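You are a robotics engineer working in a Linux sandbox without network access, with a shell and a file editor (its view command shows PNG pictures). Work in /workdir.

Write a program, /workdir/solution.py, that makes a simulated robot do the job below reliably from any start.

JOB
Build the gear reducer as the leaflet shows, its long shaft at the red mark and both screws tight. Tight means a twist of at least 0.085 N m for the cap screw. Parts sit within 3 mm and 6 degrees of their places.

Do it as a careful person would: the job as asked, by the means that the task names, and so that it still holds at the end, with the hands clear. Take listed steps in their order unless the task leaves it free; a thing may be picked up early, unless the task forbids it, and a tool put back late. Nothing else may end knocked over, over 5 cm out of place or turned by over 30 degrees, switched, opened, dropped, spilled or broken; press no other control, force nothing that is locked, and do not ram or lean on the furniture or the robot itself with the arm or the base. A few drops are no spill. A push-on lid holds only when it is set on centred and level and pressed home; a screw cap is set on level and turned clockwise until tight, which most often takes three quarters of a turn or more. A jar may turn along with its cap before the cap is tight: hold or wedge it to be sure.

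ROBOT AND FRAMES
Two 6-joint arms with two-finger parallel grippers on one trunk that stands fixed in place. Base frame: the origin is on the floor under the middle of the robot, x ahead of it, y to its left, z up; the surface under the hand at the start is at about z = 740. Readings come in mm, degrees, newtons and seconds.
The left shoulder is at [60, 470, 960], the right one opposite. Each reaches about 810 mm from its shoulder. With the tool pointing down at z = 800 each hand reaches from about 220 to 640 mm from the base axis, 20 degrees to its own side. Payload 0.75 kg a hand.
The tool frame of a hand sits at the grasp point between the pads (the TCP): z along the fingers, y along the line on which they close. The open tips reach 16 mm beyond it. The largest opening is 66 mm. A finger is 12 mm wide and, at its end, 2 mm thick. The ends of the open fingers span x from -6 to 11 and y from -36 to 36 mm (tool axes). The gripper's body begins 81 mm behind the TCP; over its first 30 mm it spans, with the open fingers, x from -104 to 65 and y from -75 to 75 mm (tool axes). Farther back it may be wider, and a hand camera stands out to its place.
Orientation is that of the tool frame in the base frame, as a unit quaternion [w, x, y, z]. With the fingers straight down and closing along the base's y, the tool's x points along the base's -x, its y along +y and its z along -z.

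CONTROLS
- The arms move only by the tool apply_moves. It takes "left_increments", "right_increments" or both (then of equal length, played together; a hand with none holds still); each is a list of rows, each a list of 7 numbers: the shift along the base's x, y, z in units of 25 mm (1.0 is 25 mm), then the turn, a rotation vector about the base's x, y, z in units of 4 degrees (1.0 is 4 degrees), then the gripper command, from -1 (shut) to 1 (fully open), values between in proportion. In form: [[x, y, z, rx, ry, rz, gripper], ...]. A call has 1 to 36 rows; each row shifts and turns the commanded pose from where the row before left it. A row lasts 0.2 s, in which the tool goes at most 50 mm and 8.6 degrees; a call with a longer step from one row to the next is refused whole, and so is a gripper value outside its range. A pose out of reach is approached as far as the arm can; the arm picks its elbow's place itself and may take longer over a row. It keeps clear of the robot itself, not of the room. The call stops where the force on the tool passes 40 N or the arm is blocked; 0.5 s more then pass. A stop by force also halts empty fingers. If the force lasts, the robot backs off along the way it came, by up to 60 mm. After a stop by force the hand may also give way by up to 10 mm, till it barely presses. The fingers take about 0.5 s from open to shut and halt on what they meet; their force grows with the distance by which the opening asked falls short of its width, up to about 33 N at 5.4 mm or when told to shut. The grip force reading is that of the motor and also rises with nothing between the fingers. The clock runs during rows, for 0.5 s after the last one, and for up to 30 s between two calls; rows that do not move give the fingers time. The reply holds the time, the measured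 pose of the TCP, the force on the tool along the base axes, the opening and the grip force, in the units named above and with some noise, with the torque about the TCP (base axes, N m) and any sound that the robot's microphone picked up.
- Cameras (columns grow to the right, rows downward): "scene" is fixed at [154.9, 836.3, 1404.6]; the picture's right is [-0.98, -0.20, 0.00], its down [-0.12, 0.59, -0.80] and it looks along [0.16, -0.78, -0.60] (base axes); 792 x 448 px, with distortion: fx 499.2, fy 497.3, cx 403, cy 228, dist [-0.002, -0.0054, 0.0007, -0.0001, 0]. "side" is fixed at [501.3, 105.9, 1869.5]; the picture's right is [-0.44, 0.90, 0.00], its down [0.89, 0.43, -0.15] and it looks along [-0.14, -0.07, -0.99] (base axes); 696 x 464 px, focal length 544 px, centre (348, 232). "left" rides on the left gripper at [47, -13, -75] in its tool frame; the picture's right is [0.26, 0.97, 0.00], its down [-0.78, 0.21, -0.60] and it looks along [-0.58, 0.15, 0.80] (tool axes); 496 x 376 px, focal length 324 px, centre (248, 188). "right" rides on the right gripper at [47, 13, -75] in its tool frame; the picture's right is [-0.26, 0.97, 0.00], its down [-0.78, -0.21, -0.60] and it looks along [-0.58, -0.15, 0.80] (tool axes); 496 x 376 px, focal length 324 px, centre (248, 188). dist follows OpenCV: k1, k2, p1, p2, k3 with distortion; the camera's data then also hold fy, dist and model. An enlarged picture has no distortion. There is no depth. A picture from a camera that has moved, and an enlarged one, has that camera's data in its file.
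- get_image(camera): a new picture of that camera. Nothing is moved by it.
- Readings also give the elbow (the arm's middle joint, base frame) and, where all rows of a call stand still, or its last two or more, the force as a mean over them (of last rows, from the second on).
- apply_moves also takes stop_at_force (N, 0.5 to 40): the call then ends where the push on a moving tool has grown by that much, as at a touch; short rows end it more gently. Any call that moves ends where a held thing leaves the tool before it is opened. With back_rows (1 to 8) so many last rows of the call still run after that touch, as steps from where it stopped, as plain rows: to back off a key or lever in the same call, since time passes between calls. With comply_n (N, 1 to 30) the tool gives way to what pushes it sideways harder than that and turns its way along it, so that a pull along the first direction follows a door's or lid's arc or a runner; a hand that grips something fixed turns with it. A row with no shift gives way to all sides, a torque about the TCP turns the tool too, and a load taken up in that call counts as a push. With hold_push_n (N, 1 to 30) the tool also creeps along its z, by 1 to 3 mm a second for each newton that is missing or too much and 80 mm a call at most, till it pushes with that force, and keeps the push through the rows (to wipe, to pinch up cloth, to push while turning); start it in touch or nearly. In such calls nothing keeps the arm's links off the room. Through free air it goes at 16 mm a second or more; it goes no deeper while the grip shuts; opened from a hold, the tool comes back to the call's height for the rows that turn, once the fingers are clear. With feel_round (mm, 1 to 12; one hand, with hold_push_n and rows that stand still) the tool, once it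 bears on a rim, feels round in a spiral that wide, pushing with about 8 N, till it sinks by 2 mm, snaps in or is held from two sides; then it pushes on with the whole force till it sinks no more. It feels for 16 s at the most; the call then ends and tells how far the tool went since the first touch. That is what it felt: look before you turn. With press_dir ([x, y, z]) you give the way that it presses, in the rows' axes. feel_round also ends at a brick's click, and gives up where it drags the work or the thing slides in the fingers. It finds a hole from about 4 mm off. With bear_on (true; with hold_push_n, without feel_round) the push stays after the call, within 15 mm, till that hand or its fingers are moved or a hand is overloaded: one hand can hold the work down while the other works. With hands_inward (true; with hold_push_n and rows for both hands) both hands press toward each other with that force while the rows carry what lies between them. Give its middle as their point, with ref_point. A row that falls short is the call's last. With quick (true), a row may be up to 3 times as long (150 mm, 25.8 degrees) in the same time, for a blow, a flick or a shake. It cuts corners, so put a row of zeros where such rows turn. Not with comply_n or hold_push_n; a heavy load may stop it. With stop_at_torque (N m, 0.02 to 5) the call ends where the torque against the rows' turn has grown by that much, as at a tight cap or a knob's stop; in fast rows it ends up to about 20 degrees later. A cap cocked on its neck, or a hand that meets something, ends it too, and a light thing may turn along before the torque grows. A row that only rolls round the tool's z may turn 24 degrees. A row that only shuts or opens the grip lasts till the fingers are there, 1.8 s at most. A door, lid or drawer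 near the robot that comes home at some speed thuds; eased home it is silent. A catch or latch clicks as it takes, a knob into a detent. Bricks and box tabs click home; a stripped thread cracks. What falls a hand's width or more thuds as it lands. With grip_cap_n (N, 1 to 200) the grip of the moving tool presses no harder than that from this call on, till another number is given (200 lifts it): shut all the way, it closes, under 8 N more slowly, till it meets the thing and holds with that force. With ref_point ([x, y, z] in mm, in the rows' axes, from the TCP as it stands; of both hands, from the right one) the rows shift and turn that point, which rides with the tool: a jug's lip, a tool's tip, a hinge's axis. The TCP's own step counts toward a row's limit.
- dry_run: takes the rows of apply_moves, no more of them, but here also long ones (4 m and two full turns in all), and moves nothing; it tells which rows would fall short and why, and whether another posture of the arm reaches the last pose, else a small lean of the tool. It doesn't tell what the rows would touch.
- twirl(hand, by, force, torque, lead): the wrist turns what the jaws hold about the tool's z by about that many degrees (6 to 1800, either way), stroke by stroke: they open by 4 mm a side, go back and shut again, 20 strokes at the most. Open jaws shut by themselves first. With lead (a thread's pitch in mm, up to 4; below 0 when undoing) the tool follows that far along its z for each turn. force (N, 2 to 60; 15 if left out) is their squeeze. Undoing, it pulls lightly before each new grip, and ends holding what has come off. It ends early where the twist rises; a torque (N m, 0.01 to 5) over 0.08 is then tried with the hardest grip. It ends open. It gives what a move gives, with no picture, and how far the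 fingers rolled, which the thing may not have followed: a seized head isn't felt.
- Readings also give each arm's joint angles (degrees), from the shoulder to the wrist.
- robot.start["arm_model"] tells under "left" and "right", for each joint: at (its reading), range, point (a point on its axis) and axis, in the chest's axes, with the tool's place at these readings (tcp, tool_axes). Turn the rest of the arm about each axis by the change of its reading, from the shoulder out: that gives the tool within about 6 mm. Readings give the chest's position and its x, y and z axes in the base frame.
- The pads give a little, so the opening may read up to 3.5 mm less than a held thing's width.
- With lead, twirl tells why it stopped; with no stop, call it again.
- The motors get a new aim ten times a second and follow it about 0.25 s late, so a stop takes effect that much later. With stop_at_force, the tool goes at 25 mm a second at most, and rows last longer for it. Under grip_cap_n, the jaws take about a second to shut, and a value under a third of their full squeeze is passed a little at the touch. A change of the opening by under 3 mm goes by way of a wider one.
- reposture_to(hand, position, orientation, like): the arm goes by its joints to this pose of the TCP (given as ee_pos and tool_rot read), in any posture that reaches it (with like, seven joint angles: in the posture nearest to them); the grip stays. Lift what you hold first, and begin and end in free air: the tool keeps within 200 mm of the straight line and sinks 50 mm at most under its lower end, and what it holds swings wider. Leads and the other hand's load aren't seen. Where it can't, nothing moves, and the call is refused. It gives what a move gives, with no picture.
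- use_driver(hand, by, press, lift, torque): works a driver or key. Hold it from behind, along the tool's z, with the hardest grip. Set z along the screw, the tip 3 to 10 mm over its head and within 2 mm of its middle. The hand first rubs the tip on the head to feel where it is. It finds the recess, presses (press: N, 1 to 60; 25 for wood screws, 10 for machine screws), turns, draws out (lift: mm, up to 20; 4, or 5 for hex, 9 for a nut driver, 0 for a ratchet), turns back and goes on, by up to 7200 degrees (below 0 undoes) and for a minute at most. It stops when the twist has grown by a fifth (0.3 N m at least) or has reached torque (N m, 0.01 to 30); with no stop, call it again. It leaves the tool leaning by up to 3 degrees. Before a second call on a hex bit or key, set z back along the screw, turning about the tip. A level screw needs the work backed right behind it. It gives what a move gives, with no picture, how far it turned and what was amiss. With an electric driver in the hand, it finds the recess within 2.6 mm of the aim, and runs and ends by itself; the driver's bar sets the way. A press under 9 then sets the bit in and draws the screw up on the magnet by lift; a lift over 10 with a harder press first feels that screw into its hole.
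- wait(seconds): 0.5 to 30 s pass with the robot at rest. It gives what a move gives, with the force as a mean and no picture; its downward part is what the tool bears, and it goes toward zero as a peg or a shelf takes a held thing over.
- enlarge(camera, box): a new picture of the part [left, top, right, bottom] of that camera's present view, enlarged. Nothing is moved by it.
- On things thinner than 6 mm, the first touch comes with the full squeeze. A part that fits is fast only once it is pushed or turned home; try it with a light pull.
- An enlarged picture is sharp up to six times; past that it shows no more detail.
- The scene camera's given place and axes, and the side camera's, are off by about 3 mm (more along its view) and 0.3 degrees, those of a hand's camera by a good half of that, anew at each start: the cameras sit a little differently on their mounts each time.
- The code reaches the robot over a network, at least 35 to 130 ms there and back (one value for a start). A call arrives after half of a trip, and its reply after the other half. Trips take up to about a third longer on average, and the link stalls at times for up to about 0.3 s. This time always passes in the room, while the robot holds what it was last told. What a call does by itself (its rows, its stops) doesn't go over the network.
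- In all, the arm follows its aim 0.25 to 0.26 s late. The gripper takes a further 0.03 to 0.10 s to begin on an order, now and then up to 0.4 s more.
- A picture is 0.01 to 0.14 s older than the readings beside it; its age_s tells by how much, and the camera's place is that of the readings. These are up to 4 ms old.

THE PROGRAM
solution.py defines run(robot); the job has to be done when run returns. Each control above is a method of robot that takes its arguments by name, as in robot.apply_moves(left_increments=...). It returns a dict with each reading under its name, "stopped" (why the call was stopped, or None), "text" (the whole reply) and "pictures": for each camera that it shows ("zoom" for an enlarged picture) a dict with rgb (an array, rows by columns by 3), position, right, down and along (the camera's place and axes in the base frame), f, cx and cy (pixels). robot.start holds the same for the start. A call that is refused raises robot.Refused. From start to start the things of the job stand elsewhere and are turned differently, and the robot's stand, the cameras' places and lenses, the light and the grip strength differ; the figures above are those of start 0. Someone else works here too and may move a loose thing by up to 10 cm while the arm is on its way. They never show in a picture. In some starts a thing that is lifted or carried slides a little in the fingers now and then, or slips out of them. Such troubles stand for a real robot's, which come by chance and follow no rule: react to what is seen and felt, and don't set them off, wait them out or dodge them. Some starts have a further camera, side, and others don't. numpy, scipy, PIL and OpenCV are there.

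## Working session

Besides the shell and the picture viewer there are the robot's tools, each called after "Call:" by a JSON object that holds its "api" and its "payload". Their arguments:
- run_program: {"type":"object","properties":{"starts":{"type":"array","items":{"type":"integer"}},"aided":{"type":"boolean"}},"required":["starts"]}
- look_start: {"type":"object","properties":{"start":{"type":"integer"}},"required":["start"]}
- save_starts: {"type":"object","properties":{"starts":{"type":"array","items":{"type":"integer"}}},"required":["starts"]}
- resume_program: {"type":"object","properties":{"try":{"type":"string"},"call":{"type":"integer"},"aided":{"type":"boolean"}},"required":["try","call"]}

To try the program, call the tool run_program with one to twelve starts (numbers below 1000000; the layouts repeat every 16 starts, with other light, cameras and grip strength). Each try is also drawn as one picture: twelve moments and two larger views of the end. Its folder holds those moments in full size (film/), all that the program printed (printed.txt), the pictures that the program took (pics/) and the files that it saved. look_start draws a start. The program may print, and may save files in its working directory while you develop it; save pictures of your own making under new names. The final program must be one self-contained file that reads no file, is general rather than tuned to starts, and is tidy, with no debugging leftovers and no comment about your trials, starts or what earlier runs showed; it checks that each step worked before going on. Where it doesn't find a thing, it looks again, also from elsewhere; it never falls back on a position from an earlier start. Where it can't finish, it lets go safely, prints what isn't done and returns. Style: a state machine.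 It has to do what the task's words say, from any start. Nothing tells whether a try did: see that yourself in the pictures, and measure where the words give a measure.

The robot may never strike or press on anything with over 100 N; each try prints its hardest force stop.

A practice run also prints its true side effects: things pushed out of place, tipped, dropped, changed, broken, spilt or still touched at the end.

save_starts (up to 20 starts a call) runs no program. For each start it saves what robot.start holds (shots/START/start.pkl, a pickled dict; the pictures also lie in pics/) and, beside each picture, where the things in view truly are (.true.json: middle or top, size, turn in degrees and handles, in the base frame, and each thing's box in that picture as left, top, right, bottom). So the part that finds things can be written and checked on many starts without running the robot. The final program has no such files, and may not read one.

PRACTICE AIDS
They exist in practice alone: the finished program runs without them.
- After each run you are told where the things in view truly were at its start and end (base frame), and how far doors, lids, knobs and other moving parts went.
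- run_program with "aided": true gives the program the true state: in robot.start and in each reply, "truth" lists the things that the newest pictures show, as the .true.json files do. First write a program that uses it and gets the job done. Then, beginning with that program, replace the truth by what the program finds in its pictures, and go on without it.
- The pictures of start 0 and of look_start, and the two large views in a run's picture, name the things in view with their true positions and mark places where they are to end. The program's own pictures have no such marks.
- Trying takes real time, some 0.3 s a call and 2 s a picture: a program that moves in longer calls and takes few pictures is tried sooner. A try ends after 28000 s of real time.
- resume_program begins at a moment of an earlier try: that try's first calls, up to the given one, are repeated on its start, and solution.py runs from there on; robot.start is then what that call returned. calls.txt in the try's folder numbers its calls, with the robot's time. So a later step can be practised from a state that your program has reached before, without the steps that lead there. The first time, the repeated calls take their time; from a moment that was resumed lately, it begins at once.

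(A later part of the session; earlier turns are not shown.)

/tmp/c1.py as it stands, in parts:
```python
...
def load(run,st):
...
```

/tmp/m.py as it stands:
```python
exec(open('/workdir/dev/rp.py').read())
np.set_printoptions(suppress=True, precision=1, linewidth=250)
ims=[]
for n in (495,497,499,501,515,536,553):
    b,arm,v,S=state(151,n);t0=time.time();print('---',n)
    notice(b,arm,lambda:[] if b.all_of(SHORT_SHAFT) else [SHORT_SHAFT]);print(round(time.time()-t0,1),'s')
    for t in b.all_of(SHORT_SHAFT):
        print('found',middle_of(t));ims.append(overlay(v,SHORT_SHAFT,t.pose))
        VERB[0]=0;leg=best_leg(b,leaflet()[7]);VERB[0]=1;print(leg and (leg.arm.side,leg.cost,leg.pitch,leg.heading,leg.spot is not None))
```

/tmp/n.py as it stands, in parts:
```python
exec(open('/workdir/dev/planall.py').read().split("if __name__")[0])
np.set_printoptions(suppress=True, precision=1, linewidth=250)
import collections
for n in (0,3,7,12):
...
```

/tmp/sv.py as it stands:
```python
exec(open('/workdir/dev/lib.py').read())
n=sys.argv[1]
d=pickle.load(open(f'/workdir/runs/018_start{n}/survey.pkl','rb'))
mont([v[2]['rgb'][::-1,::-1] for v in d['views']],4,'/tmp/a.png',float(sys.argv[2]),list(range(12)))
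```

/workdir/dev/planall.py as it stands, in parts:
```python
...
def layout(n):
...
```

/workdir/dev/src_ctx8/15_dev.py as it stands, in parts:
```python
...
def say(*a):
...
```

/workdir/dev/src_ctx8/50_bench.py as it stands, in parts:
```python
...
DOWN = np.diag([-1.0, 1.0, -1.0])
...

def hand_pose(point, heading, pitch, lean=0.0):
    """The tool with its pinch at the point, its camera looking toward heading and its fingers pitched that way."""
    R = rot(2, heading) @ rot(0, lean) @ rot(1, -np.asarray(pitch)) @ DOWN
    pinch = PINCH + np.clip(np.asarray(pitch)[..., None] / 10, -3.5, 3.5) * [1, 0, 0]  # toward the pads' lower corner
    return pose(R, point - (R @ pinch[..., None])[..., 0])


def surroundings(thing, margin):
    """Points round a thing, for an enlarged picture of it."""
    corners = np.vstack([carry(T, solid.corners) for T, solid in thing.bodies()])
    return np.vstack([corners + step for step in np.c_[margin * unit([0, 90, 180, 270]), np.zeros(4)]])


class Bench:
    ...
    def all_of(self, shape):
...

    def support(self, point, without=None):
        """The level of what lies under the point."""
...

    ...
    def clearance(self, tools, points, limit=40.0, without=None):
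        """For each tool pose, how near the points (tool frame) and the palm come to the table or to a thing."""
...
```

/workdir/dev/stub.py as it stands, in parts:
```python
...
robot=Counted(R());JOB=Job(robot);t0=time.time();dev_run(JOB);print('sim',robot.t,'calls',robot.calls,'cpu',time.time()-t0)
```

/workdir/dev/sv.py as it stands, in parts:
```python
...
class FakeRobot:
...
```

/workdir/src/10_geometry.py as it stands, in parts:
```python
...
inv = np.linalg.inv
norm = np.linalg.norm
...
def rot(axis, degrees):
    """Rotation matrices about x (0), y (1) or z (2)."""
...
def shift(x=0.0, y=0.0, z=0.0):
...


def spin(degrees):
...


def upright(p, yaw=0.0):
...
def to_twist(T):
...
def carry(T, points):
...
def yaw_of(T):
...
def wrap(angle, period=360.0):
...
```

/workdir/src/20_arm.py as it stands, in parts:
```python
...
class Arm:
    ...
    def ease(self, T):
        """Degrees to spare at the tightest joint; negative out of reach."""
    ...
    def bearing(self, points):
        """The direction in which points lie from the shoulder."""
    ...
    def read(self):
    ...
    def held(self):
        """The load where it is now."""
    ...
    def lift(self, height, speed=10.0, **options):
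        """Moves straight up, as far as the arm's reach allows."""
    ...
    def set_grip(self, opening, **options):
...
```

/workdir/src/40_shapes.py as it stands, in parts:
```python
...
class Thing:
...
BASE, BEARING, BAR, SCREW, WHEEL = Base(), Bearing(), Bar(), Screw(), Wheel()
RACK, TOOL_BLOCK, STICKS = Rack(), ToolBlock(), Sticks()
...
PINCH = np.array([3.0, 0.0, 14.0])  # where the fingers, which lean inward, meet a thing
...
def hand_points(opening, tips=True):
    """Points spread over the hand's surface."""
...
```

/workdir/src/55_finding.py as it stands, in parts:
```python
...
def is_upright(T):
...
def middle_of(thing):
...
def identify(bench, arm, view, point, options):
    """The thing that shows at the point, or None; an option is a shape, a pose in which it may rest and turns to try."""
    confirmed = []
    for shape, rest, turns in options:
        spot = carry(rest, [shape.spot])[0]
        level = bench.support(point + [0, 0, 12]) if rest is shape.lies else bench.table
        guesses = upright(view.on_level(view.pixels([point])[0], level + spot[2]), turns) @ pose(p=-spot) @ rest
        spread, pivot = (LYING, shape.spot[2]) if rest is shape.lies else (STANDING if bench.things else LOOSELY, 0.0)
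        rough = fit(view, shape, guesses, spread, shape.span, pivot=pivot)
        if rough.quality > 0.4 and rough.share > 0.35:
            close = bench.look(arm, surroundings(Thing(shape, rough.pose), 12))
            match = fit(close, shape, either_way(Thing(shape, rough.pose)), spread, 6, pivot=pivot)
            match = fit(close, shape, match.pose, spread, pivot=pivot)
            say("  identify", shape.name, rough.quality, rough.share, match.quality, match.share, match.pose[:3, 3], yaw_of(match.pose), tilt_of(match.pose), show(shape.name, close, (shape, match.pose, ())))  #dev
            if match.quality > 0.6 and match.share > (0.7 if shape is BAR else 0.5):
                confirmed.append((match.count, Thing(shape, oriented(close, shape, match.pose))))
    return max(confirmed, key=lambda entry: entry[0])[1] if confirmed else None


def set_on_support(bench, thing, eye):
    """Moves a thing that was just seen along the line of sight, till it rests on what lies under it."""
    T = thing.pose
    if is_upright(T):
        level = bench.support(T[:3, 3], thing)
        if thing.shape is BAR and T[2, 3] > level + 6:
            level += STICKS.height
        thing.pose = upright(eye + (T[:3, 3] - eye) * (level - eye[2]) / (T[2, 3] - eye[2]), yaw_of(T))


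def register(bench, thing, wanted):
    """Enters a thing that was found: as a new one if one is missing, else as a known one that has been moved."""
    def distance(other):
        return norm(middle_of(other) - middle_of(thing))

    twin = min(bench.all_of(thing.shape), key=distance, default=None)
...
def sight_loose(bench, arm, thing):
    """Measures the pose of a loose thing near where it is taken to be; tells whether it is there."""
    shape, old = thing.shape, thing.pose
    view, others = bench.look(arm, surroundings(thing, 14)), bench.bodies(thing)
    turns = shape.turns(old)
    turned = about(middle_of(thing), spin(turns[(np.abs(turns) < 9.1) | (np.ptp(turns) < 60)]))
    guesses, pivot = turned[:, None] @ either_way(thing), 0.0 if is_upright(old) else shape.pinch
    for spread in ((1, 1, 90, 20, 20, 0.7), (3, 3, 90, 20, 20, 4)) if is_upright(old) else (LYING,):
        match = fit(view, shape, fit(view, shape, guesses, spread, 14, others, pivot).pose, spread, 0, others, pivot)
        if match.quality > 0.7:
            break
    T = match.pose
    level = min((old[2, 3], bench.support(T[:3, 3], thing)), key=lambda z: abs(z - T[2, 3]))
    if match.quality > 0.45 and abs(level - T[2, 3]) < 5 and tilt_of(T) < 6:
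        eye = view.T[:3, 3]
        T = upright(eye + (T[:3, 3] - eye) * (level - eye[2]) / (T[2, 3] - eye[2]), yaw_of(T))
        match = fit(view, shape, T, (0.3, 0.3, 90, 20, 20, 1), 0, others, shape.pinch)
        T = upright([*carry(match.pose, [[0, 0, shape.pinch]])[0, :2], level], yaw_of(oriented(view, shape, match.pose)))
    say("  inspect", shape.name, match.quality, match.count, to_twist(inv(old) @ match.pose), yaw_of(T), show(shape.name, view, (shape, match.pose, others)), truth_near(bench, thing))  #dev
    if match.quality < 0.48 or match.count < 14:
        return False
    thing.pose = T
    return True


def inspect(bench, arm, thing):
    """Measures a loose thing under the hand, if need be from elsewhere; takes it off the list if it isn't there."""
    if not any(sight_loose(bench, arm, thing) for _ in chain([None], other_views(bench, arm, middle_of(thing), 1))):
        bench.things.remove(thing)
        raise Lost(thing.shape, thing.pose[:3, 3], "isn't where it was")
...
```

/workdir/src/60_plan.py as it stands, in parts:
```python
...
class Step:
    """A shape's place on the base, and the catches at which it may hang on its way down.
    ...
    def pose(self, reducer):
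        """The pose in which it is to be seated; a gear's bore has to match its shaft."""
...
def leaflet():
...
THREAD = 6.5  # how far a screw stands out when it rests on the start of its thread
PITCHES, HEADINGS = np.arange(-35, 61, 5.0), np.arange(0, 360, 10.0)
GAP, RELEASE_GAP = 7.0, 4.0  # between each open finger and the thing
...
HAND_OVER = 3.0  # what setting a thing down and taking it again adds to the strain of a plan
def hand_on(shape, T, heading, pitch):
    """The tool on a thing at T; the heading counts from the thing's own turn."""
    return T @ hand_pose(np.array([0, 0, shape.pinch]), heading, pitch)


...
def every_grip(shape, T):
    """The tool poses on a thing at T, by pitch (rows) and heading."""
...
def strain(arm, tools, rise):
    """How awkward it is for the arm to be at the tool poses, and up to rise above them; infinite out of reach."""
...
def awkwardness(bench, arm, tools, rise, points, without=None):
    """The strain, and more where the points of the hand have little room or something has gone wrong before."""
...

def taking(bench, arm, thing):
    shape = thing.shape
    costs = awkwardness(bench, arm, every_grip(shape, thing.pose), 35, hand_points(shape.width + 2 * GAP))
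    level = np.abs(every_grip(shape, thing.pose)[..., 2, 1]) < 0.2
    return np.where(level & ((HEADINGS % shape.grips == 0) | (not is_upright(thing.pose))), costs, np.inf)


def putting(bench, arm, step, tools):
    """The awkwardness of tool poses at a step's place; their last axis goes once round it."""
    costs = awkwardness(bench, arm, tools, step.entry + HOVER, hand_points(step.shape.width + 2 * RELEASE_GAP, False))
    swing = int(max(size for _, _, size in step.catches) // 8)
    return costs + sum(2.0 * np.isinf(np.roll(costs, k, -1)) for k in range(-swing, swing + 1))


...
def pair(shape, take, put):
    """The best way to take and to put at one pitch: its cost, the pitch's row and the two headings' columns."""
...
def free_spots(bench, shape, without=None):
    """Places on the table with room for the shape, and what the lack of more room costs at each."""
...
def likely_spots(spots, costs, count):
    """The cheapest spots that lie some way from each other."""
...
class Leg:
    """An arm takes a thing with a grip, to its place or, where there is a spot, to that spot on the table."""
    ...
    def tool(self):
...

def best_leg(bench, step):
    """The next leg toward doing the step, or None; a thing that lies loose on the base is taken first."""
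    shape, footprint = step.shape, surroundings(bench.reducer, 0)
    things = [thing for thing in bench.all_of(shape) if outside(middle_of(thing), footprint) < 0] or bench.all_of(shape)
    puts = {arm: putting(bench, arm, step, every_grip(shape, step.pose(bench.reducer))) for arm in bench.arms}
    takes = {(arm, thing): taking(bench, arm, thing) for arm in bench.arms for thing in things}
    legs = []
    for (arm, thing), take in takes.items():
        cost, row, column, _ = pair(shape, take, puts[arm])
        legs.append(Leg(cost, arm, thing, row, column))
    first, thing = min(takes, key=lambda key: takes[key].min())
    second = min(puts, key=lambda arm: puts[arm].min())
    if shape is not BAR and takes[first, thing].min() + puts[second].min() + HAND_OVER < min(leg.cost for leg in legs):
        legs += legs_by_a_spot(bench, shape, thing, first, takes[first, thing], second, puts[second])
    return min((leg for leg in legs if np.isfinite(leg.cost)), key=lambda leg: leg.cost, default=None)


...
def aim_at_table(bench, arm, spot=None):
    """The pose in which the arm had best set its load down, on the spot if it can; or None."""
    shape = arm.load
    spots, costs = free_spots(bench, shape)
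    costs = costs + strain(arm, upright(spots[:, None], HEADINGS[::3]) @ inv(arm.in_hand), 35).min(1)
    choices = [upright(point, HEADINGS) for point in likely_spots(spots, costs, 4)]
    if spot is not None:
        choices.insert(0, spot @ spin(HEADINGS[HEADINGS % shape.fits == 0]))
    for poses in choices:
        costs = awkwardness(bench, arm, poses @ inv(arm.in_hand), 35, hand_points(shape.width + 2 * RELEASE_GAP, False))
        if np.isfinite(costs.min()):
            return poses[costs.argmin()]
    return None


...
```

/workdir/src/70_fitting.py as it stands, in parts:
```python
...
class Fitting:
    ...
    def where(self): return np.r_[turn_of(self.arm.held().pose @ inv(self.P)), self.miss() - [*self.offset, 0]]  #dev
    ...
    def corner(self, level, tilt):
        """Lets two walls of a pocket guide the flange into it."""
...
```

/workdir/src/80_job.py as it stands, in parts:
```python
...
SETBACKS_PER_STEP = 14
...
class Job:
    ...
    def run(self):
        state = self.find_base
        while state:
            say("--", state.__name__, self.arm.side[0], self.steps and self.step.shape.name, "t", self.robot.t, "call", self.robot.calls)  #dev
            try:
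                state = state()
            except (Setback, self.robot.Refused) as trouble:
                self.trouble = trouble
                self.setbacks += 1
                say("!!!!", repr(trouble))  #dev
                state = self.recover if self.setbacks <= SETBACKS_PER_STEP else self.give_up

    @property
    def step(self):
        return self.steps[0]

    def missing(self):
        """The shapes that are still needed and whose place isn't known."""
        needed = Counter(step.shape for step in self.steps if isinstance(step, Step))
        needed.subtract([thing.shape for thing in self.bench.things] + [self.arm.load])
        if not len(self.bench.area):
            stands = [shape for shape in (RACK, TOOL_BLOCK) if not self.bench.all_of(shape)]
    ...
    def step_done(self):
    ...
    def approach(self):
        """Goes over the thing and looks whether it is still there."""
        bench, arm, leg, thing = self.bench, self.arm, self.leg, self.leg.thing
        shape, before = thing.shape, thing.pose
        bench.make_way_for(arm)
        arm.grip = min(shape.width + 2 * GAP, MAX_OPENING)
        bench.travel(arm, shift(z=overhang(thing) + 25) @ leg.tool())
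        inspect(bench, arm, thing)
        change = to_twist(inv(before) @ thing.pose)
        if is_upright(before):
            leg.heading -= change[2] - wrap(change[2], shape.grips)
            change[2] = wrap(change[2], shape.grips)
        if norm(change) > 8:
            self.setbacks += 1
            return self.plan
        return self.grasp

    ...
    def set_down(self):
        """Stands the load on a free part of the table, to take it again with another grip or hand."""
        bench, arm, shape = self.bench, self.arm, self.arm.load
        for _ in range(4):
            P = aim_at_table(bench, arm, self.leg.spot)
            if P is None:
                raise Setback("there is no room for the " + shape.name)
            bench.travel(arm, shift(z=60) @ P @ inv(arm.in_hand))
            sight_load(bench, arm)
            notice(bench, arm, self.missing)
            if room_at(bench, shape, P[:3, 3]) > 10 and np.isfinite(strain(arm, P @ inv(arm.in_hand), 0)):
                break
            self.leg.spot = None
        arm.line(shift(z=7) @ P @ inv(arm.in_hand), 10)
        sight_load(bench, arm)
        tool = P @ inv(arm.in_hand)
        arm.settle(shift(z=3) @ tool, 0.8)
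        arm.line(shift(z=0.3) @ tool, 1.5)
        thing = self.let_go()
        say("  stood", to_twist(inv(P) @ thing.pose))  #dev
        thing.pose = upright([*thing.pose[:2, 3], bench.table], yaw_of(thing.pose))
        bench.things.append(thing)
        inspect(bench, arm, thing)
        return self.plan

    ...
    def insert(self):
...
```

```bash
cd /workdir; grep -h "slipped" runs/02[0-2]_*/log.txt | sort | uniq -c; python3 - <<'E'
import re
p='src/50_bench.py';s=open(p).read()
old=s[s.index('def hand_pose('):s.index('def surroundings')]
new='''def pinching(point, R):
    """The tool, turned by R, with the point between its fingers and toward the pads' lower corner."""
    pinch = PINCH - np.clip(6 * R[..., 2, :1], -3.5, 3.5) * [1, 0, 0]
    return pose(R, point - (R @ pinch[..., None])[..., 0])


def hand_pose(point, heading, pitch, lean=0.0):
    """The tool on the point, its camera looking toward heading and its fingers pitched that way."""
    return pinching(point, rot(2, heading) @ rot(0, lean) @ rot(1, -np.asarray(pitch)) @ DOWN)


'''
open(p,'w').write(s.replace(old,new))
p='src/60_plan.py';s=open(p).read()
s=s.replace("    return T @ hand_pose(np.array([0, 0, shape.pinch]), heading, pitch)","    return pinching(carry(T, [[0, 0, shape.pinch]])[0], T[:3, :3] @ hand_pose(0, heading, pitch)[..., :3, :3])")
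s=s.replace("np.arange(-35, 61, 5.0), np.arange(0, 360, 10.0)","np.arange(-35, 91, 5.0), np.arange(0, 360, 10.0)")
open(p,'w').write(s)
E
python3 -c "
import pickle
s=pickle.load(open('/workdir/shots/0/start.pkl','rb'));print(s['arm_model']['left']['range'])"
OMP_NUM_THREADS=1 python3 /tmp/n.py
```

```text
      1 !!!! Lost('the blue housing slipped from the fingers')
      1 !!!! Lost('the bridge bar slipped from the fingers')
      1 !!!! Lost('the short shaft slipped from the fingers')
[[-175.0, 175.0], [-104.0, 70.0], [0.0, 0.0], [2.0, 178.0], [-175.0, 175.0], [-105.0, 126.0], [-175.0, 175.0]]
L0 short shaft: | [ 400. -175.] n=[0, 3] None | [325. 325.] n=[17, 0] l 12 p65.0 h10.0 False | [250. 275.] n=[16, 0] l 9 p60.0 h0.0 False | [250. 250.] n=[15, 0] l 12 p70.0 h0.0 False 
L0 long shaft: | [ 400. -175.] n=[0, 3] None | [325. 325.] n=[18, 0] l 11 p60.0 h10.0 False | [250. 275.] n=[15, 0] l 9 p60.0 h0.0 False | [250. 250.] n=[17, 0] l 10 p65.0 h0.0 False 
L0 screw: | [ 425. -300.] n=[0, 11] r 11 p50.0 h0.0 False | [ 375. -350.] n=[0, 10] r 10 p50.0 h0.0 False | [ 275. -200.] n=[0, 11] r 13 p50.0 h0.0 False | [250. 250.] n=[5, 0] l 13 p70.0 h0.0 False 
L3 short shaft: | [375. 325.] n=[28, 0] l 10 p50.0 h0.0 False | [325. 150.] n=[22, 3] l 11 p60.0 h0.0 False | [375. 375.] n=[28, 0] l 8 p50.0 h0.0 False | [350. 375.] n=[8, 0] None 
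L3 long shaft: | [375. 325.] n=[28, 0] l 10 p50.0 h0.0 False | [325. 150.] n=[22, 3] l 10 p60.0 h0.0 False | [375. 375.] n=[28, 0] l 8 p50.0 h0.0 False | [350. 375.] n=[8, 0] None 
L3 screw: | [ 425. -325.] n=[0, 11] r 14 p55.0 h0.0 False | [325. 100.] n=[8, 8] l 13 p60.0 h0.0 False | [425. 400.] n=[11, 0] l 10 p45.0 h0.0 False | [375. 375.] n=[2, 0] None 
L7 short shaft: | [550. 100.] n=[0, 0] None | [425. 325.] n=[7, 0] None | [550.  75.] n=[22, 0] l 14 p55.0 h0.0 False | [275. 100.] n=[25, 17] l 12 p60.0 h0.0 False 
L7 long shaft: | [550. 100.] n=[0, 0] None | [425. 325.] n=[6, 0] None | [550.  75.] n=[16, 0] l 16 p50.0 h0.0 True | [275. 100.] n=[26, 16] r 12 p50.0 h10.0 False 
L7 screw: | [525. 100.] n=[0, 0] None | [ 375. -450.] n=[0, 3] r 18 p80.0 h0.0 False | [400.  25.] n=[8, 0] None | [ 300. -425.] n=[0, 9] r 11 p55.0 h0.0 False 
L12 short shaft: | [325. 175.] n=[20, 0] l 11 p60.0 h350.0 False | [300. 150.] n=[25, 0] l 11 p55.0 h0.0 False | [275. 275.] n=[5, 0] None | [275. 250.] n=[17, 0] l 13 p50.0 h10.0 False 
L12 long shaft: | [325. 175.] n=[24, 0] l 10 p55.0 h350.0 False | [300. 150.] n=[25, 0] l 11 p55.0 h0.0 False | [275. 275.] n=[7, 0] None | [275. 250.] n=[17, 0] l 13 p55.0 h10.0 False 
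L12 screw: | [325. 225.] n=[8, 0] l 10 p55.0 h0.0 False | [ 300. -350.] n=[0, 11] r 10 p45.0 h0.0 False | [275. 275.] n=[2, 0] None | [275. 225.] n=[7, 0] l 16 p60.0 h0.0 False 
```

```bash
cd /workdir; python3 - <<'E'
def sub(p,*pairs):
    s=open(p).read()
    for a,b in pairs:
        assert s.count(a)==1,(p,a,s.count(a));s=s.replace(a,b)
    open(p,'w').write(s)
s=open('src/60_plan.py').read()
sub('src/60_plan.py',
(s[s.index('def taking('):s.index('def putting(')],'''def taking(bench, arm, thing, without=None):
    """The awkwardness of every grip on a thing; the fingers have to close along a level line, and on its flats."""
    shape, tools = thing.shape, every_grip(thing.shape, thing.pose)
    usable = (np.abs(tools[..., 2, 1]) < 0.15) & ((HEADINGS % shape.grips == 0) | (not is_upright(thing.pose)))
    costs = np.full(usable.shape, np.inf)
    costs[usable] = awkwardness(bench, arm, tools[usable], 35, hand_points(shape.width + 2 * GAP), without)
    return costs


'''),
('''def best_leg(bench, step):''','''def laid(shape, spot):
    """The poses in which a rod may be laid on the spot."""
    return upright(spot, HEADINGS[::3]) @ shift(x=-shape.height / 2) @ shape.lies


def legs_to_turn(bench, thing, first, take, second, put):
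    """Legs that lay a fallen rod down again, so that the second arm can take it from its upper end."""
    shape = thing.shape
    spots, costs = free_spots(bench, shape, thing)
    costs = costs + sum(strain(arm, hand_pose(spots, arm.bearing(spots), 0), 35) for arm in (first, second))
    put = np.where(PITCHES[:, None] < 50, np.minimum(put, 15), put)  # with such a grip it can be stood on the table
    for spot in likely_spots(spots, costs, 4):
        for P in laid(shape, spot):
            down, up = (taking(bench, arm, Thing(shape, P), thing) for arm in (first, second))
            cost, row, column, _ = pair(shape, take, down)
            yield Leg(cost + pair(shape, up, put)[0] + HAND_OVER, first, thing, row, column, P)


def best_leg(bench, step):'''),
('''    return min((leg for leg in legs if np.isfinite(leg.cost))''','''    if not is_upright(thing.pose) and np.isinf(min(leg.cost for leg in legs)):
        for arm in bench.arms:
            legs += legs_to_turn(bench, thing, first, takes[first, thing], arm, puts[arm] + HAND_OVER * (arm is not second))
    return min((leg for leg in legs if np.isfinite(leg.cost))'''),
('''    choices = [upright(point, HEADINGS) for point in likely_spots(spots, costs, 4)]
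''','''    choices = [upright(point, HEADINGS) for point in likely_spots(spots, costs, 4)]
    if shape.lies is not None:
        near = likely_spots(spots, norm(spots - arm.tool()[:3, 3], axis=1), 4)
        choices += [(laid(shape, point)[:, None] @ spin(HEADINGS)).reshape(-1, 4, 4) for point in near]
'''),
('''    for poses in choices:
''','''    for poses in choices:
        poses = poses[np.abs((poses @ inv(arm.in_hand))[:, 2, 1]) < 0.3]
'''),
('''        if np.isfinite(costs.min()):
            return poses[costs.argmin()]''','''        if np.isfinite(costs).any():
            return poses[costs.argmin()]'''),
)
sub('src/55_finding.py',
('''        thing.pose = upright(eye + (T[:3, 3] - eye) * (level - eye[2]) / (T[2, 3] - eye[2]), yaw_of(T))


def register''','''        thing.pose = upright(eye + (T[:3, 3] - eye) * (level - eye[2]) / (T[2, 3] - eye[2]), yaw_of(T))
    else:
        lowest = [min(carry(T, solid.corners), key=lambda corner: corner[2]) for solid in thing.shape.solids]
        gap, sight = min(point[2] - bench.support(point, thing) for point in lowest), middle_of(thing) - eye
        thing.pose = pose(p=-gap * sight / sight[2]) @ T


def register'''),
('''            if match.quality > 0.6 and match.share > (0.7 if shape is BAR else 0.5):''',
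'''            if match.quality > (0.7 if rest is shape.lies else 0.6) and match.share > (0.7 if shape is BAR else 0.5):'''),
('''    thing.pose = T
    return True


def inspect''','''    thing.pose = T
    if not is_upright(T):
        set_on_support(bench, thing, view.T[:3, 3])
        thing.pose = thing.pose if norm(thing.pose[:3, 3] - T[:3, 3]) < 4 else T
    return True


def inspect'''))
sub('src/80_job.py',
('''                self.trouble = trouble
                self.setbacks += 1
                say("!!!!", repr(trouble))  #dev
                state = self.recover if self.setbacks <= SETBACKS_PER_STEP else self.give_up
''','''                state = self.after(trouble, self.recover)
'''),
('''    @property
    def step(self):''','''    def after(self, trouble, state):
        """Counts a setback; the state is the one to go on with, unless there have been too many."""
        say("!!!!", repr(trouble))  #dev
        self.trouble = trouble
        self.setbacks += 1
        return state if self.setbacks <= SETBACKS_PER_STEP else self.give_up

    @property
    def step(self):'''),
('''        change = to_twist(inv(before) @ thing.pose)
        if is_upright(before):
            leg.heading -= change[2] - wrap(change[2], shape.grips)
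            change[2] = wrap(change[2], shape.grips)
        if norm(change) > 8:
            self.setbacks += 1
            return self.plan
''','''        turned = yaw_of(inv(before) @ thing.pose)
        turned -= wrap(turned, shape.grips) if is_upright(before) else 0
        leg.heading -= turned
        if norm(to_twist(inv(before) @ thing.pose @ spin(-turned))) > 8:
            return self.after("the %s has moved" % shape.name, self.plan)
'''),
('''        thing.pose = upright([*thing.pose[:2, 3], bench.table], yaw_of(thing.pose))
''','''        thing.pose = upright([*thing.pose[:2, 3], bench.table], yaw_of(thing.pose)) if is_upright(P) else P
'''),
('''        self.setbacks += 1
        self.leg.spot = None
        return self.set_down''','''        self.leg.spot = None
        return self.after("the %s can't be seated with this grip" % self.arm.load.name, self.set_down)'''),
('''"""Stands the load on a free part''','''"""Puts the load on a free part'''))
E
OMP_NUM_THREADS=1 python3 /tmp/n.py;  OMP_NUM_THREADS=1 python3 /tmp/m.py | grep -v identify; cat dev/stub.py
```

```text
L0 short shaft: | [ 400. -175.] n=[0, 1] r 19 p90.0 h0.0 True | [325. 325.] n=[5, 0] l 12 p70.0 h0.0 False | [250. 275.] n=[7, 0] l 9 p60.0 h0.0 False | [250. 250.] n=[5, 0] l 12 p70.0 h0.0 False 
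L0 long shaft: | [ 400. -175.] n=[0, 1] r 19 p90.0 h0.0 True | [325. 325.] n=[6, 0] l 11 p70.0 h0.0 False | [250. 275.] n=[7, 0] l 9 p60.0 h0.0 False | [250. 250.] n=[6, 0] l 10 p65.0 h0.0 False 
L0 screw: | [ 425. -300.] n=[0, 11] r 11 p50.0 h0.0 False | [ 375. -350.] n=[0, 10] r 10 p50.0 h0.0 False | [ 275. -200.] n=[0, 11] r 13 p50.0 h0.0 False | [250. 250.] n=[5, 0] l 13 p70.0 h0.0 False 
L3 short shaft: | [375. 325.] n=[10, 0] l 10 p50.0 h0.0 False | [325. 150.] n=[7, 0] l 11 p60.0 h0.0 False | [375. 375.] n=[10, 0] l 8 p50.0 h0.0 False | [350. 375.] n=[1, 0] l 25 p85.0 h0.0 True 
L3 long shaft: | [375. 325.] n=[10, 0] l 10 p50.0 h0.0 False | [325. 150.] n=[7, 0] l 10 p60.0 h0.0 False | [375. 375.] n=[10, 0] l 8 p50.0 h0.0 False | [350. 375.] n=[1, 0] l 22 p85.0 h0.0 True 
L3 screw: | [ 425. -325.] n=[0, 11] r 14 p55.0 h0.0 False | [325. 100.] n=[8, 8] l 13 p60.0 h0.0 False | [425. 400.] n=[11, 0] l 10 p45.0 h0.0 False | [375. 375.] n=[2, 0] l 25 p80.0 h0.0 True 
L7 short shaft: | [550. 100.] n=[0, 0] None | [425. 325.] n=[2, 0] l 16 p90.0 h0.0 True | [550.  75.] n=[7, 0] l 14 p55.0 h0.0 False | [275. 100.] n=[8, 8] l 12 p60.0 h0.0 False 
L7 long shaft: | [550. 100.] n=[0, 0] None | [425. 325.] n=[2, 0] l 16 p90.0 h0.0 True | [550.  75.] n=[7, 0] l 16 p50.0 h0.0 True | [275. 100.] n=[9, 7] r 13 p50.0 h0.0 False 
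L7 screw: | [525. 100.] n=[0, 0] None | [ 375. -450.] n=[0, 3] r 18 p80.0 h0.0 False | [400.  25.] n=[8, 0] l 24 p85.0 h0.0 True | [ 300. -425.] n=[0, 9] r 11 p55.0 h0.0 False 
L12 short shaft: | [325. 175.] n=[6, 0] l 13 p65.0 h0.0 False | [300. 150.] n=[9, 0] l 11 p55.0 h0.0 False | [275. 275.] n=[1, 0] l 23 p90.0 h0.0 True | [275. 250.] n=[7, 0] l 16 p65.0 h0.0 False 
L12 long shaft: | [325. 175.] n=[8, 0] l 11 p60.0 h0.0 False | [300. 150.] n=[9, 0] l 11 p55.0 h0.0 False | [275. 275.] n=[2, 0] l 23 p90.0 h0.0 True | [275. 250.] n=[7, 0] l 15 p65.0 h0.0 False 
L12 screw: | [325. 225.] n=[8, 0] l 10 p55.0 h0.0 False | [ 300. -350.] n=[0, 11] r 10 p45.0 h0.0 False | [275. 275.] n=[2, 0] l 26 p85.0 h0.0 True | [275. 225.] n=[7, 0] l 16 p60.0 h0.0 False 
--- 495
0.9 s
found [381.3  69.4 755.5]
"""kinematic stub with an oracle for sight: catches crashes only"""
import sys,pickle,os,json,numpy as np,time
n=int(sys.argv[1]);ARGV=sys.argv;sys.argv=sys.argv[:1];__name__='stub'
exec(open('/workdir/dev/planall.py').read());world=layout(n%16)
for f in ['/workdir/src/15_dev.py']+ARGV[2:]: exec(open(f).read())
os.makedirs(f'/tmp/x_start{n}',exist_ok=True);os.chdir(f'/tmp/x_start{n}')
if not world.all_of(TOOL_BLOCK):
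    P=upright([300,-500,740]);world.things+=[Thing(TOOL_BLOCK,P)]+[Thing(s,P@T) for s,T in COMES_WITH[TOOL_BLOCK]]
s0=pickle.load(open(f'/workdir/shots/{n%32}/start.pkl','rb'));rng=np.random.default_rng(n);P_FAIL=float(os.environ.get('FAIL',0))
class R:
    start=s0;Refused=EOFError
    def __init__(s): s.A={k:Arm(s,k) for k in('left','right')};s.T={k:a.read() for k,a in s.A.items()};s.o=dict(left=66,right=66);s.t=0;s.floor=None
    def rep(s,**k):
        r=dict(s0);r['t']=s.t;r['text']='t: 0'
        for a,T in s.T.items():
            x,y,z,w=Rotation.from_matrix(T[:3,:3]).as_quat();r[a+'_tool_rot']=[w,x,y,z];r[a+'_ee_pos']=T[:3,3].tolist();r[a+'_opening']=s.o[a]
        r.update(k);return r
    def apply_moves(s,**k):
        for a,arm in s.A.items():
            for row in k.get(a+'_increments',[]):
                row=np.array(row);assert np.linalg.norm(row[:3])<=2 and np.linalg.norm(row[3:6])<=2.15*(3 if k.get('quick') else 1) and abs(row[6])<=1,row
                C=arm.command;arm.command=pose(Rotation.from_rotvec(row[3:6]*4,degrees=True).as_matrix()@C[:3,:3],C[:3,3]+25*row[:3]);s.o[a]=33*(row[6]+1) or JOB.step.shape.width-1;s.t+=.2
                q=arm.inverse(arm.command);q0=arm.inverse(s.T[a]);sag,f=arm.slack(q0);sag,f=arm.slack(q-sag);s.T[a]=arm.forward(np.clip(q0,q-sag-f,q-sag+f))
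        s.t+=.6
        stopped="stub" if rng.random()<P_FAIL/5 else "torque" if "stop_at_torque" in k and rng.random()<.3 else None
        if stopped:
            for a,arm in s.A.items():
                if a+'_increments' in k: arm.command=s.T[a]
        if rng.random()<P_FAIL/10 and JOB.arm.load:
            s.o[JOB.arm.side]=0;s.drop(JOB.arm.load)
        return s.rep(stopped=stopped)
    def drop(s,shape):
        spots,c=free_spots(JOB.bench,shape);world.things.append(Thing(shape,pose(p=spots[rng.integers(len(spots))])@(shape.stands if shape.lies is None else shape.lies)))
    def get_image(s,camera):
        r=s.enlarge(camera,0);r['pictures'][camera]=r['pictures']['zoom'];return r
    def enlarge(s,camera,box):
        C=s.T[camera]@s.A[camera].mount;p=dict(s0['pictures'][camera]);p.update(position=C[:3,3],right=C[:3,0],down=C[:3,1],along=C[:3,2]);return s.rep(pictures={'zoom':p})
def fit(v,m,g,*a,**k):
    g=np.reshape(g,(-1,4,4))
    if m is BASE: return Match(world.reducer.pose,.9,99,.9,np.eye(6))
    if rng.random()<P_FAIL:
        if JOB.leg and m is JOB.leg.thing.shape and JOB.leg.thing in JOB.bench.things and len(world.all_of(m))<2: world.things.append(Thing(m,JOB.leg.thing.pose))
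        return Match(g[0],.1,3,.1,np.eye(6))
    return Match(g[len(g)//2],.9,99,.9,np.eye(6))
def notice(bench,arm,missing):
    v=bench.look(arm)
    for t in list(world.things):
        s=BASE if t is world.reducer else t.shape
        if s in missing() and v.inside(v.pixels([t.pose[:3,3]]),20)[0]:
            register(bench,Thing(s,t.pose),missing())
            for o in list(world.things):
                if o is not world.reducer and (o is t or o.shape in [x for x,_ in COMES_WITH.get(s,[])]): world.things.remove(o)
if P_FAIL:
    real=Fitting.is_past;Fitting.is_past=lambda s,l:real(s,l) and rng.random()>.3
robot=Counted(R());JOB=Job(robot);t0=time.time();dev_run(JOB);print('sim',robot.t,'calls',robot.calls,'cpu',time.time()-t0)Traceback (most recent call last):
  File "/tmp/m.py", line 9, in <module>
    VERB[0]=0;leg=best_leg(b,leaflet()[7]);VERB[0]=1;print(leg and (leg.arm.side,leg.cost,leg.pitch,leg.heading,leg.spot is not None))
                  ~~~~~~~~^^^^^^^^^^^^^^^^
  File "/workdir/src/60_plan.py", line 224, in best_leg
    legs += legs_by_a_spot(bench, shape, thing, first, takes[first, thing], second, puts[second])
  File "/workdir/src/60_plan.py", line 181, in legs_by_a_spot
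    spots, costs = free_spots(bench, shape, thing)
                   ~~~~~~~~~~^^^^^^^^^^^^^^^^^^^^^
  File "/workdir/src/60_plan.py", line 154, in free_spots
    spots = spots[outside(spots, bench.area) < -min(shape.radius, 45) / 3]
                  ~~~~~~~^^^^^^^^^^^^^^^^^^^
  File "/workdir/src/60_plan.py", line 143, in outside
    outline = ConvexHull(points[:, :2]).equations
              ~~~~~~~~~~^^^^^^^^^^^^^^^
  File "scipy/spatial/_qhull.pyx", line 2492, in scipy.spatial._qhull.ConvexHull.__init__
  File "scipy/spatial/_qhull.pyx", line 280, in scipy.spatial._qhull._Qhull.__init__
ValueError: No points given
```

```bash
cd /workdir; sed -i 's/b,arm,v,S=state(151,n);t0/b,arm,v,S=state(151,n);b.area=np.array([[250,-400],[250,400],[550,-400],[550,400.]]);t0/' /tmp/m.py
python3 - <<'E'
p='src/80_job.py';s=open(p).read()
s=s.replace('''            except (Setback, self.robot.Refused) as trouble:
                state = self.after''','''            except (Setback, self.robot.Refused, ValueError) as trouble:
                if isinstance(trouble, ValueError): say(traceback.format_exc())  #dev
                state = self.after''');open(p,'w').write(s)
E
cat > dev/t_full.py <<'E'

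DROPS = {170: ((0, 3, 6, 9), "blue bearing long small"), 171: ((1, 7, 13, 14, 18), "green short bridge screw hand"), 172: ((1, 2, 4, 7, 10, 8), "blue large bearing stepped")}
def dev_setup(job, n):
    plan, first, recover, lift_out, give_up = job.plan, [True], job.recover, job.lift_out, job.give_up
    keep, names = DROPS.get(n, (None, "")); names = names.split()
    def wrapped():
        if first and keep:
            job.steps = [job.steps[k] for k in keep]
            if n == 172: job.steps[4].catches = job.steps[4].catches[:2]
            if n == 171: job.steps.insert(1, leaflet()[4]); job.steps[-1:-1] = [leaflet()[k] for k in (0, 3, 6)][:0]; job.steps[-1] = Step(WHEEL, 0, 102, [(104, "seek", 3)], slop=9)
        first.clear()
        if job.robot.t > 2300: return job.finish
        return plan()
    def limited():
        if job.robot.t > 2300 or job.setbacks > 6: return skip
        return recover()
    def skip():
        give_up()
        if not keep or job.robot.t > 2300 or job.arm.load: return job.finish
        job.undone.append(job.step); job.lost_at = None; return job.step_done()
    def dropping():
        state = lift_out(); arm = job.arm; name = arm.load.name.split()[0]
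        if name in names:
            names.remove(name); arm.lift(25, 10); say("DROP", name, arm.held().pose[:3, 3]); arm.set_grip(arm.load.width + 8); arm.set_grip(0)
        return state
    for f, name in ((wrapped, "plan"), (limited, "recover"), (skip, "give_up"), (dropping, "lift_out")):
        f.__name__ = name; setattr(job, name, f)
E
OMP_NUM_THREADS=1 python3 /tmp/m.py | grep -v identify; (OMP_NUM_THREADS=1 python3 dev/stub.py 171 dev/t_full.py | tail -5 & OMP_NUM_THREADS=1 FAIL=0.1 python3 dev/stub.py 5 | tail -5; wait); grep -c '!!!!' /tmp/x_start5/log.txt;  grep -A12 Traceback /tmp/x_start5/log.txt /tmp/x_start171/log.txt | head -30
```

```text
--- 495
1.2 s
found [381.3  69.4 755.5]
('right', np.float64(21.208277033996083), np.float64(75.0), np.float64(350.0), False)
--- 497
0.9 s
found [381.6  69.7 755.9]
('right', np.float64(22.789877989572844), np.float64(75.0), np.float64(350.0), False)
--- 499
1.0 s
found [380.9  70.6 755.3]
('right', np.float64(21.63865156733166), np.float64(75.0), np.float64(10.0), False)
--- 501
1.7 s
found [383.8  72.7 750.9]
('right', np.float64(19.12297207520136), np.float64(65.0), np.float64(0.0), False)
--- 515
2.1 s
found [380.6  69.9 755.1]
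('right', np.float64(21.820756616231954), np.float64(75.0), np.float64(340.0), False)
--- 536
3.5 s
found [381.   73.7 753.9]
('left', np.float64(12.210002052960814), np.float64(55.0), np.float64(340.0), False)
--- 553
1.1 s
found [382.9  72.4 751.9]
('left', np.float64(14.742008581791858), np.float64(60.0), np.float64(10.0), False)
The reducer is built and both screws are tight.
sim 316.5999999999939 calls 227 cpu 17.502458572387695
The reducer is built and both screws are tight.
sim 1394.2000000001183 calls 924 cpu 70.18735361099243
15
```

```bash
cd /workdir; python3 - <<'E'
p='dev/t_full.py';s=open(p).read()
a=s.index('DROPS');b=s.index('def dev_setup')
s=s[:a]+'DROPS = {170: ((0, 3, 6, 9), "blue bearing long small"), 171: ((0, 3, 6, 13, 14, 15, 18), "bridge screw hand"), 172: ((1, 4, 7, 10, 2, 5, 8), "green short large stepped")}\n'+s[b:]
s='\n'.join(l for l in s.split('\n') if 'n == 171' not in l).replace('job.steps[4].catches = job.steps[4].catches[:2]','job.steps[3].catches = job.steps[3].catches[:2]')
open(p,'w').write(s)
E
cat > /tmp/n.py <<'E'
exec(open('/workdir/dev/planall.py').read().split("if __name__")[0])
for n in range(16):
    b=layout(n);print(n,b.reducer.pose[:2,3].round(),round(yaw_of(b.reducer.pose)),len(b.things),[t.pose[:2,3].round().tolist() for t in b.all_of(BAR)+b.all_of(RACK)+b.all_of(TOOL_BLOCK)],list(b.robot.start['pictures']))
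E
OMP_NUM_THREADS=1 python3 /tmp/n.py; (OMP_NUM_THREADS=1 python3 dev/stub.py 172 dev/t_full.py | tail -5 & OMP_NUM_THREADS=1 python3 dev/planall.py 6 8 14 15; wait)
```

```text
0 [397.  48.] -92 21 [[280.0, 49.0], [476.0, 334.0], [524.0, -176.0]] ['scene', 'right', 'left', 'side']
1 [565.  29.] 90 21 [[393.0, -26.0], [620.0, 324.0], [683.0, -279.0]] ['scene', 'right', 'left', 'side']
2 [443.  34.] -95 21 [[318.0, 112.0], [488.0, 293.0], [511.0, -215.0]] ['scene', 'right', 'left', 'side']
3 [522.  -6.] -104 21 [[345.0, -87.0], [548.0, 247.0], [562.0, -272.0]] ['scene', 'right', 'left', 'side']
4 [556.  66.] -70 21 [[375.0, 56.0], [575.0, 350.0], [616.0, -189.0]] ['scene', 'right', 'left', 'side']
5 [530.  35.] -75 21 [[397.0, 2.0], [571.0, 291.0], [603.0, -308.0]] ['scene', 'right', 'left', 'side']
6 [469. -54.] -92 18 [[219.0, -5.0], [412.0, 232.0]] ['scene', 'right', 'left', 'side']
7 [ 507. -132.] 90 21 [[327.0, -132.0], [435.0, 177.0], [467.0, -468.0]] ['scene', 'right', 'left', 'side']
8 [488.  41.] -94 18 [[317.0, 67.0], [542.0, 387.0]] ['scene', 'right', 'left', 'side']
9 [ 459. -141.] 59 21 [[258.0, -169.0], [498.0, 131.0], [531.0, -454.0]] ['scene', 'right', 'left', 'side']
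10 [436.  84.] -82 18 [[248.0, 41.0], [475.0, 350.0]] ['scene', 'right', 'left', 'side']
11 [ 416. -136.] -90 21 [[272.0, -148.0], [412.0, 139.0], [559.0, -441.0]] ['scene', 'right', 'left', 'side']
12 [454. -19.] 74 18 [[291.0, -56.0], [475.0, 250.0]] ['scene', 'right', 'left', 'side']
13 [404.  64.] -94 18 [[272.0, 17.0], [435.0, 340.0]] ['scene', 'right', 'left', 'side']
14 [528.   3.] 88 18 [[382.0, -36.0], [532.0, 248.0]] ['scene', 'right', 'left', 'side']
15 [527. -44.] -86 18 [[332.0, -56.0], [529.0, 261.0]] ['scene', 'right', 'left', 'side']
The reducer is built and both screws are tight.
sim 316.9999999999937 calls 223 cpu 16.64302349090576
L6 (18) | hou r20:3 | hou l-10:6>r15:2 | hou l-10:6>r5:1 | bea l15:3 | bea l5:4>r10:1 | bea l10:5>r0:1 | sha l15:1 | sha l0:4>r10:1 | sha l0:3>r0:0 | gea r15:4 | gea r5:3 | gea r5:2 | gea r0:1 | bar NONE | ? | ? | T l p0 280deg | T r p0 280deg | whe r25:8  21s
L8 (18) | hou l0:2 | hou l20:6 | hou l25:5 | bea l5:1 | bea l20:2 | bea l25:6 | sha l5:0 | sha l15:1 | sha l20:3 | gea r10:6>l5:2 | gea l30:6 | gea r25:5 | gea r15:3 | bar l15:2 | ? | ? | T l p0 280deg | T r p0 280deg | whe r10:4>l5:0  15s
L14 (18) | hou l40:9 | hou l30:5 | hou l25:7 | bea l10:8>r20:4 | bea l25:5 | bea l15:4 | sha l10:5>r20:2 | sha l25:3 | sha l15:1 | gea r15:3 | gea r30:6 | gea r30:6 | gea r40:11 | bar r35:7 | ? | ? | T r p0 280deg | T l p0 280deg | whe r20:2  13s
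L15 (18) | hou l0:9>r35:6 | hou l15:7>r20:3 | hou l10:9>r5:3 | bea l25:6 | bea l-5:8>r25:4 | bea l25:9>r10:2 | sha l20:3 | sha l10:5>r20:2 | sha l15:5>r10:1 | gea r30:6 | gea r20:4 | gea r15:3 | gea r10:3 | bar r25:4 | ? | ? | T l p20 140deg | T r p0 280deg | whe r35:4  20s
```

```bash
cd /workdir; cat > /tmp/n.py <<'E'
exec(open('/workdir/dev/planall.py').read().split("if __name__")[0])
np.set_printoptions(suppress=True, precision=1, linewidth=250)
b=layout(6);steps=leaflet()
for st in steps[:13]:
    b.things.remove(b.all_of(st.shape)[0]);b.reducer.shape.things.append(Thing(st.shape,st.place))
th=b.all_of(BAR)[0];print(th.pose[:3,3],yaw_of(th.pose))
for a in b.arms:
    t=taking(b,a,th);p=putting(b,a,steps[13],every_grip(BAR,steps[13].pose(b.reducer)))
    G=every_grip(BAR,th.pose)
    for c in (0,18):
        print(a.side,c,'take',t[:18,c],'\n put',p[:18,c],'\n ease',a.ease(G[:18,c]),'\n clear',b.clearance(G[:18,c],hand_points(42)))
E
OMP_NUM_THREADS=1 python3 /tmp/n.py
```

```text
[219.  -5. 752.] -96.00000000000001
left 0 take [inf inf inf inf inf inf inf inf inf inf inf inf inf inf inf inf inf inf] 
 put [inf inf inf inf inf inf inf inf inf inf inf inf inf 4.3 3.3 3.5 3.9 4.6] 
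 ease [-14.5  -5.8   2.2   7.7  12.2  16.2  19.6  22.7  25.3  27.6  23.7  17.3  11.7   7.7   6.4 -14.7 -31.1 -41.5] 
 clear [-15.2 -14.7 -14.1 -13.7 -13.2 -12.1 -11.7 -11.2 -10.2  -8.9  -8.4  -7.9  -7.3  -8.5 -13.6 -19.2 -25.4 -27.6]
left 18 take [inf inf inf inf inf inf inf inf inf inf inf inf inf inf inf inf inf inf] 
 put [5.9 6.1 inf inf inf inf inf inf inf inf inf inf inf inf inf inf inf inf] 
 ease [  5.1   7.2  11.   16.5  22.9  23.2  19.4  16.7  14.7  13.4  12.5   9.3   4.1  -2.7 -14.2 -15.1 -16.2 -17.2] 
 clear [-14.1  -9.   -7.3  -7.8  -8.4  -8.9 -10.2 -11.1 -11.6 -12.1 -13.1 -13.6 -14.1 -14.6 -15.1 -19.2 -25.4 -31.9]
right 0 take [inf inf inf inf inf inf inf inf inf inf inf inf inf inf inf inf inf inf] 
 put [4.9 4.4 3.9 3.6 3.3 3.1 3.2 4.3 inf inf inf inf inf inf inf inf inf inf] 
 ease [-14.7  -1.1   4.7  11.9  12.2   8.7   6.5   5.    3.9   3.1   2.7   2.4   2.4  -0.9 -14.2 -15.2 -16.2 -17.3] 
 clear [-15.2 -14.7 -14.1 -13.7 -13.2 -12.1 -11.7 -11.2 -10.2  -8.9  -8.4  -7.9  -7.3  -8.5 -13.6 -19.2 -25.4 -27.6]
right 18 take [inf inf inf inf inf inf inf inf inf inf inf inf inf inf inf inf inf inf] 
 put [inf inf inf inf inf inf inf 3.2 0.7 0.5 0.6 0.9 1.3 1.7 2.2 2.8 3.5 4.8] 
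 ease [-14.5  -3.7   3.6   9.   13.6  17.5  21.1  24.2  26.9  28.   20.4  12.8   5.7  -0.4  -8.3 -45.4 -61.4 -68.9] 
 clear [-14.1  -9.   -7.3  -7.8  -8.4  -8.9 -10.2 -11.1 -11.6 -12.1 -13.1 -13.6 -14.1 -14.6 -15.1 -19.2 -25.4 -31.9]
```

View /workdir/shots/6/pics/000_scene.png

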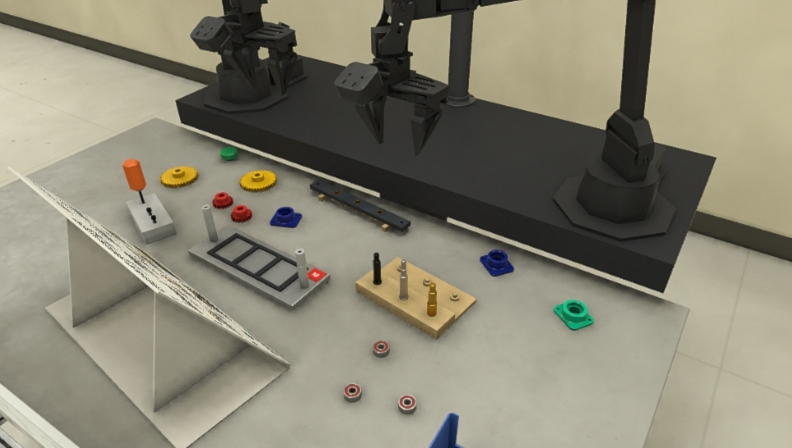

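```bash
cd /workdir; python3 - <<'E'
import cv2,numpy as np
a=cv2.imread('shots/6/pics/000_scene.png');b=cv2.imread('shots/6/pics/000_side.png')
g=lambda im:(255*(im/255)**.5).astype(np.uint8)
A=cv2.resize(g(a[60:140,150:260]),None,fx=5,fy=5,interpolation=cv2.INTER_CUBIC);B=cv2.resize(g(a[225:305,610:720]),None,fx=5,fy=5,interpolation=cv2.INTER_CUBIC)
S=cv2.resize(g(b),(1100,733))
cv2.imwrite('/tmp/a.png',np.vstack([np.hstack([A,B]),S]))
E
cat shots/6/pics/000_scene.json shots/6/pics/000_side.json
```

```text
{"position": [1013.3, 614.4, 1439.3], "right": [-0.5342, 0.8453, 0.0], "down": [0.504, 0.3185, -0.8028], "along": [-0.6787, -0.4289, -0.5962], "f": 574.4, "cx": 403.0, "cy": 228.0, "fy": 572.2, "dist": [-0.002, -0.0054, 0.0007, -0.0001, 0], "model": "radial", "age_s": 0.021}{"position": [-84.2, 93.4, 2257.6], "right": [-0.0389, -0.9992, 0.0], "down": [-0.959, 0.0373, -0.281], "along": [0.2808, -0.0109, -0.9597], "f": 637.4, "cx": 348.0, "cy": 232.0, "age_s": 0.024}
```

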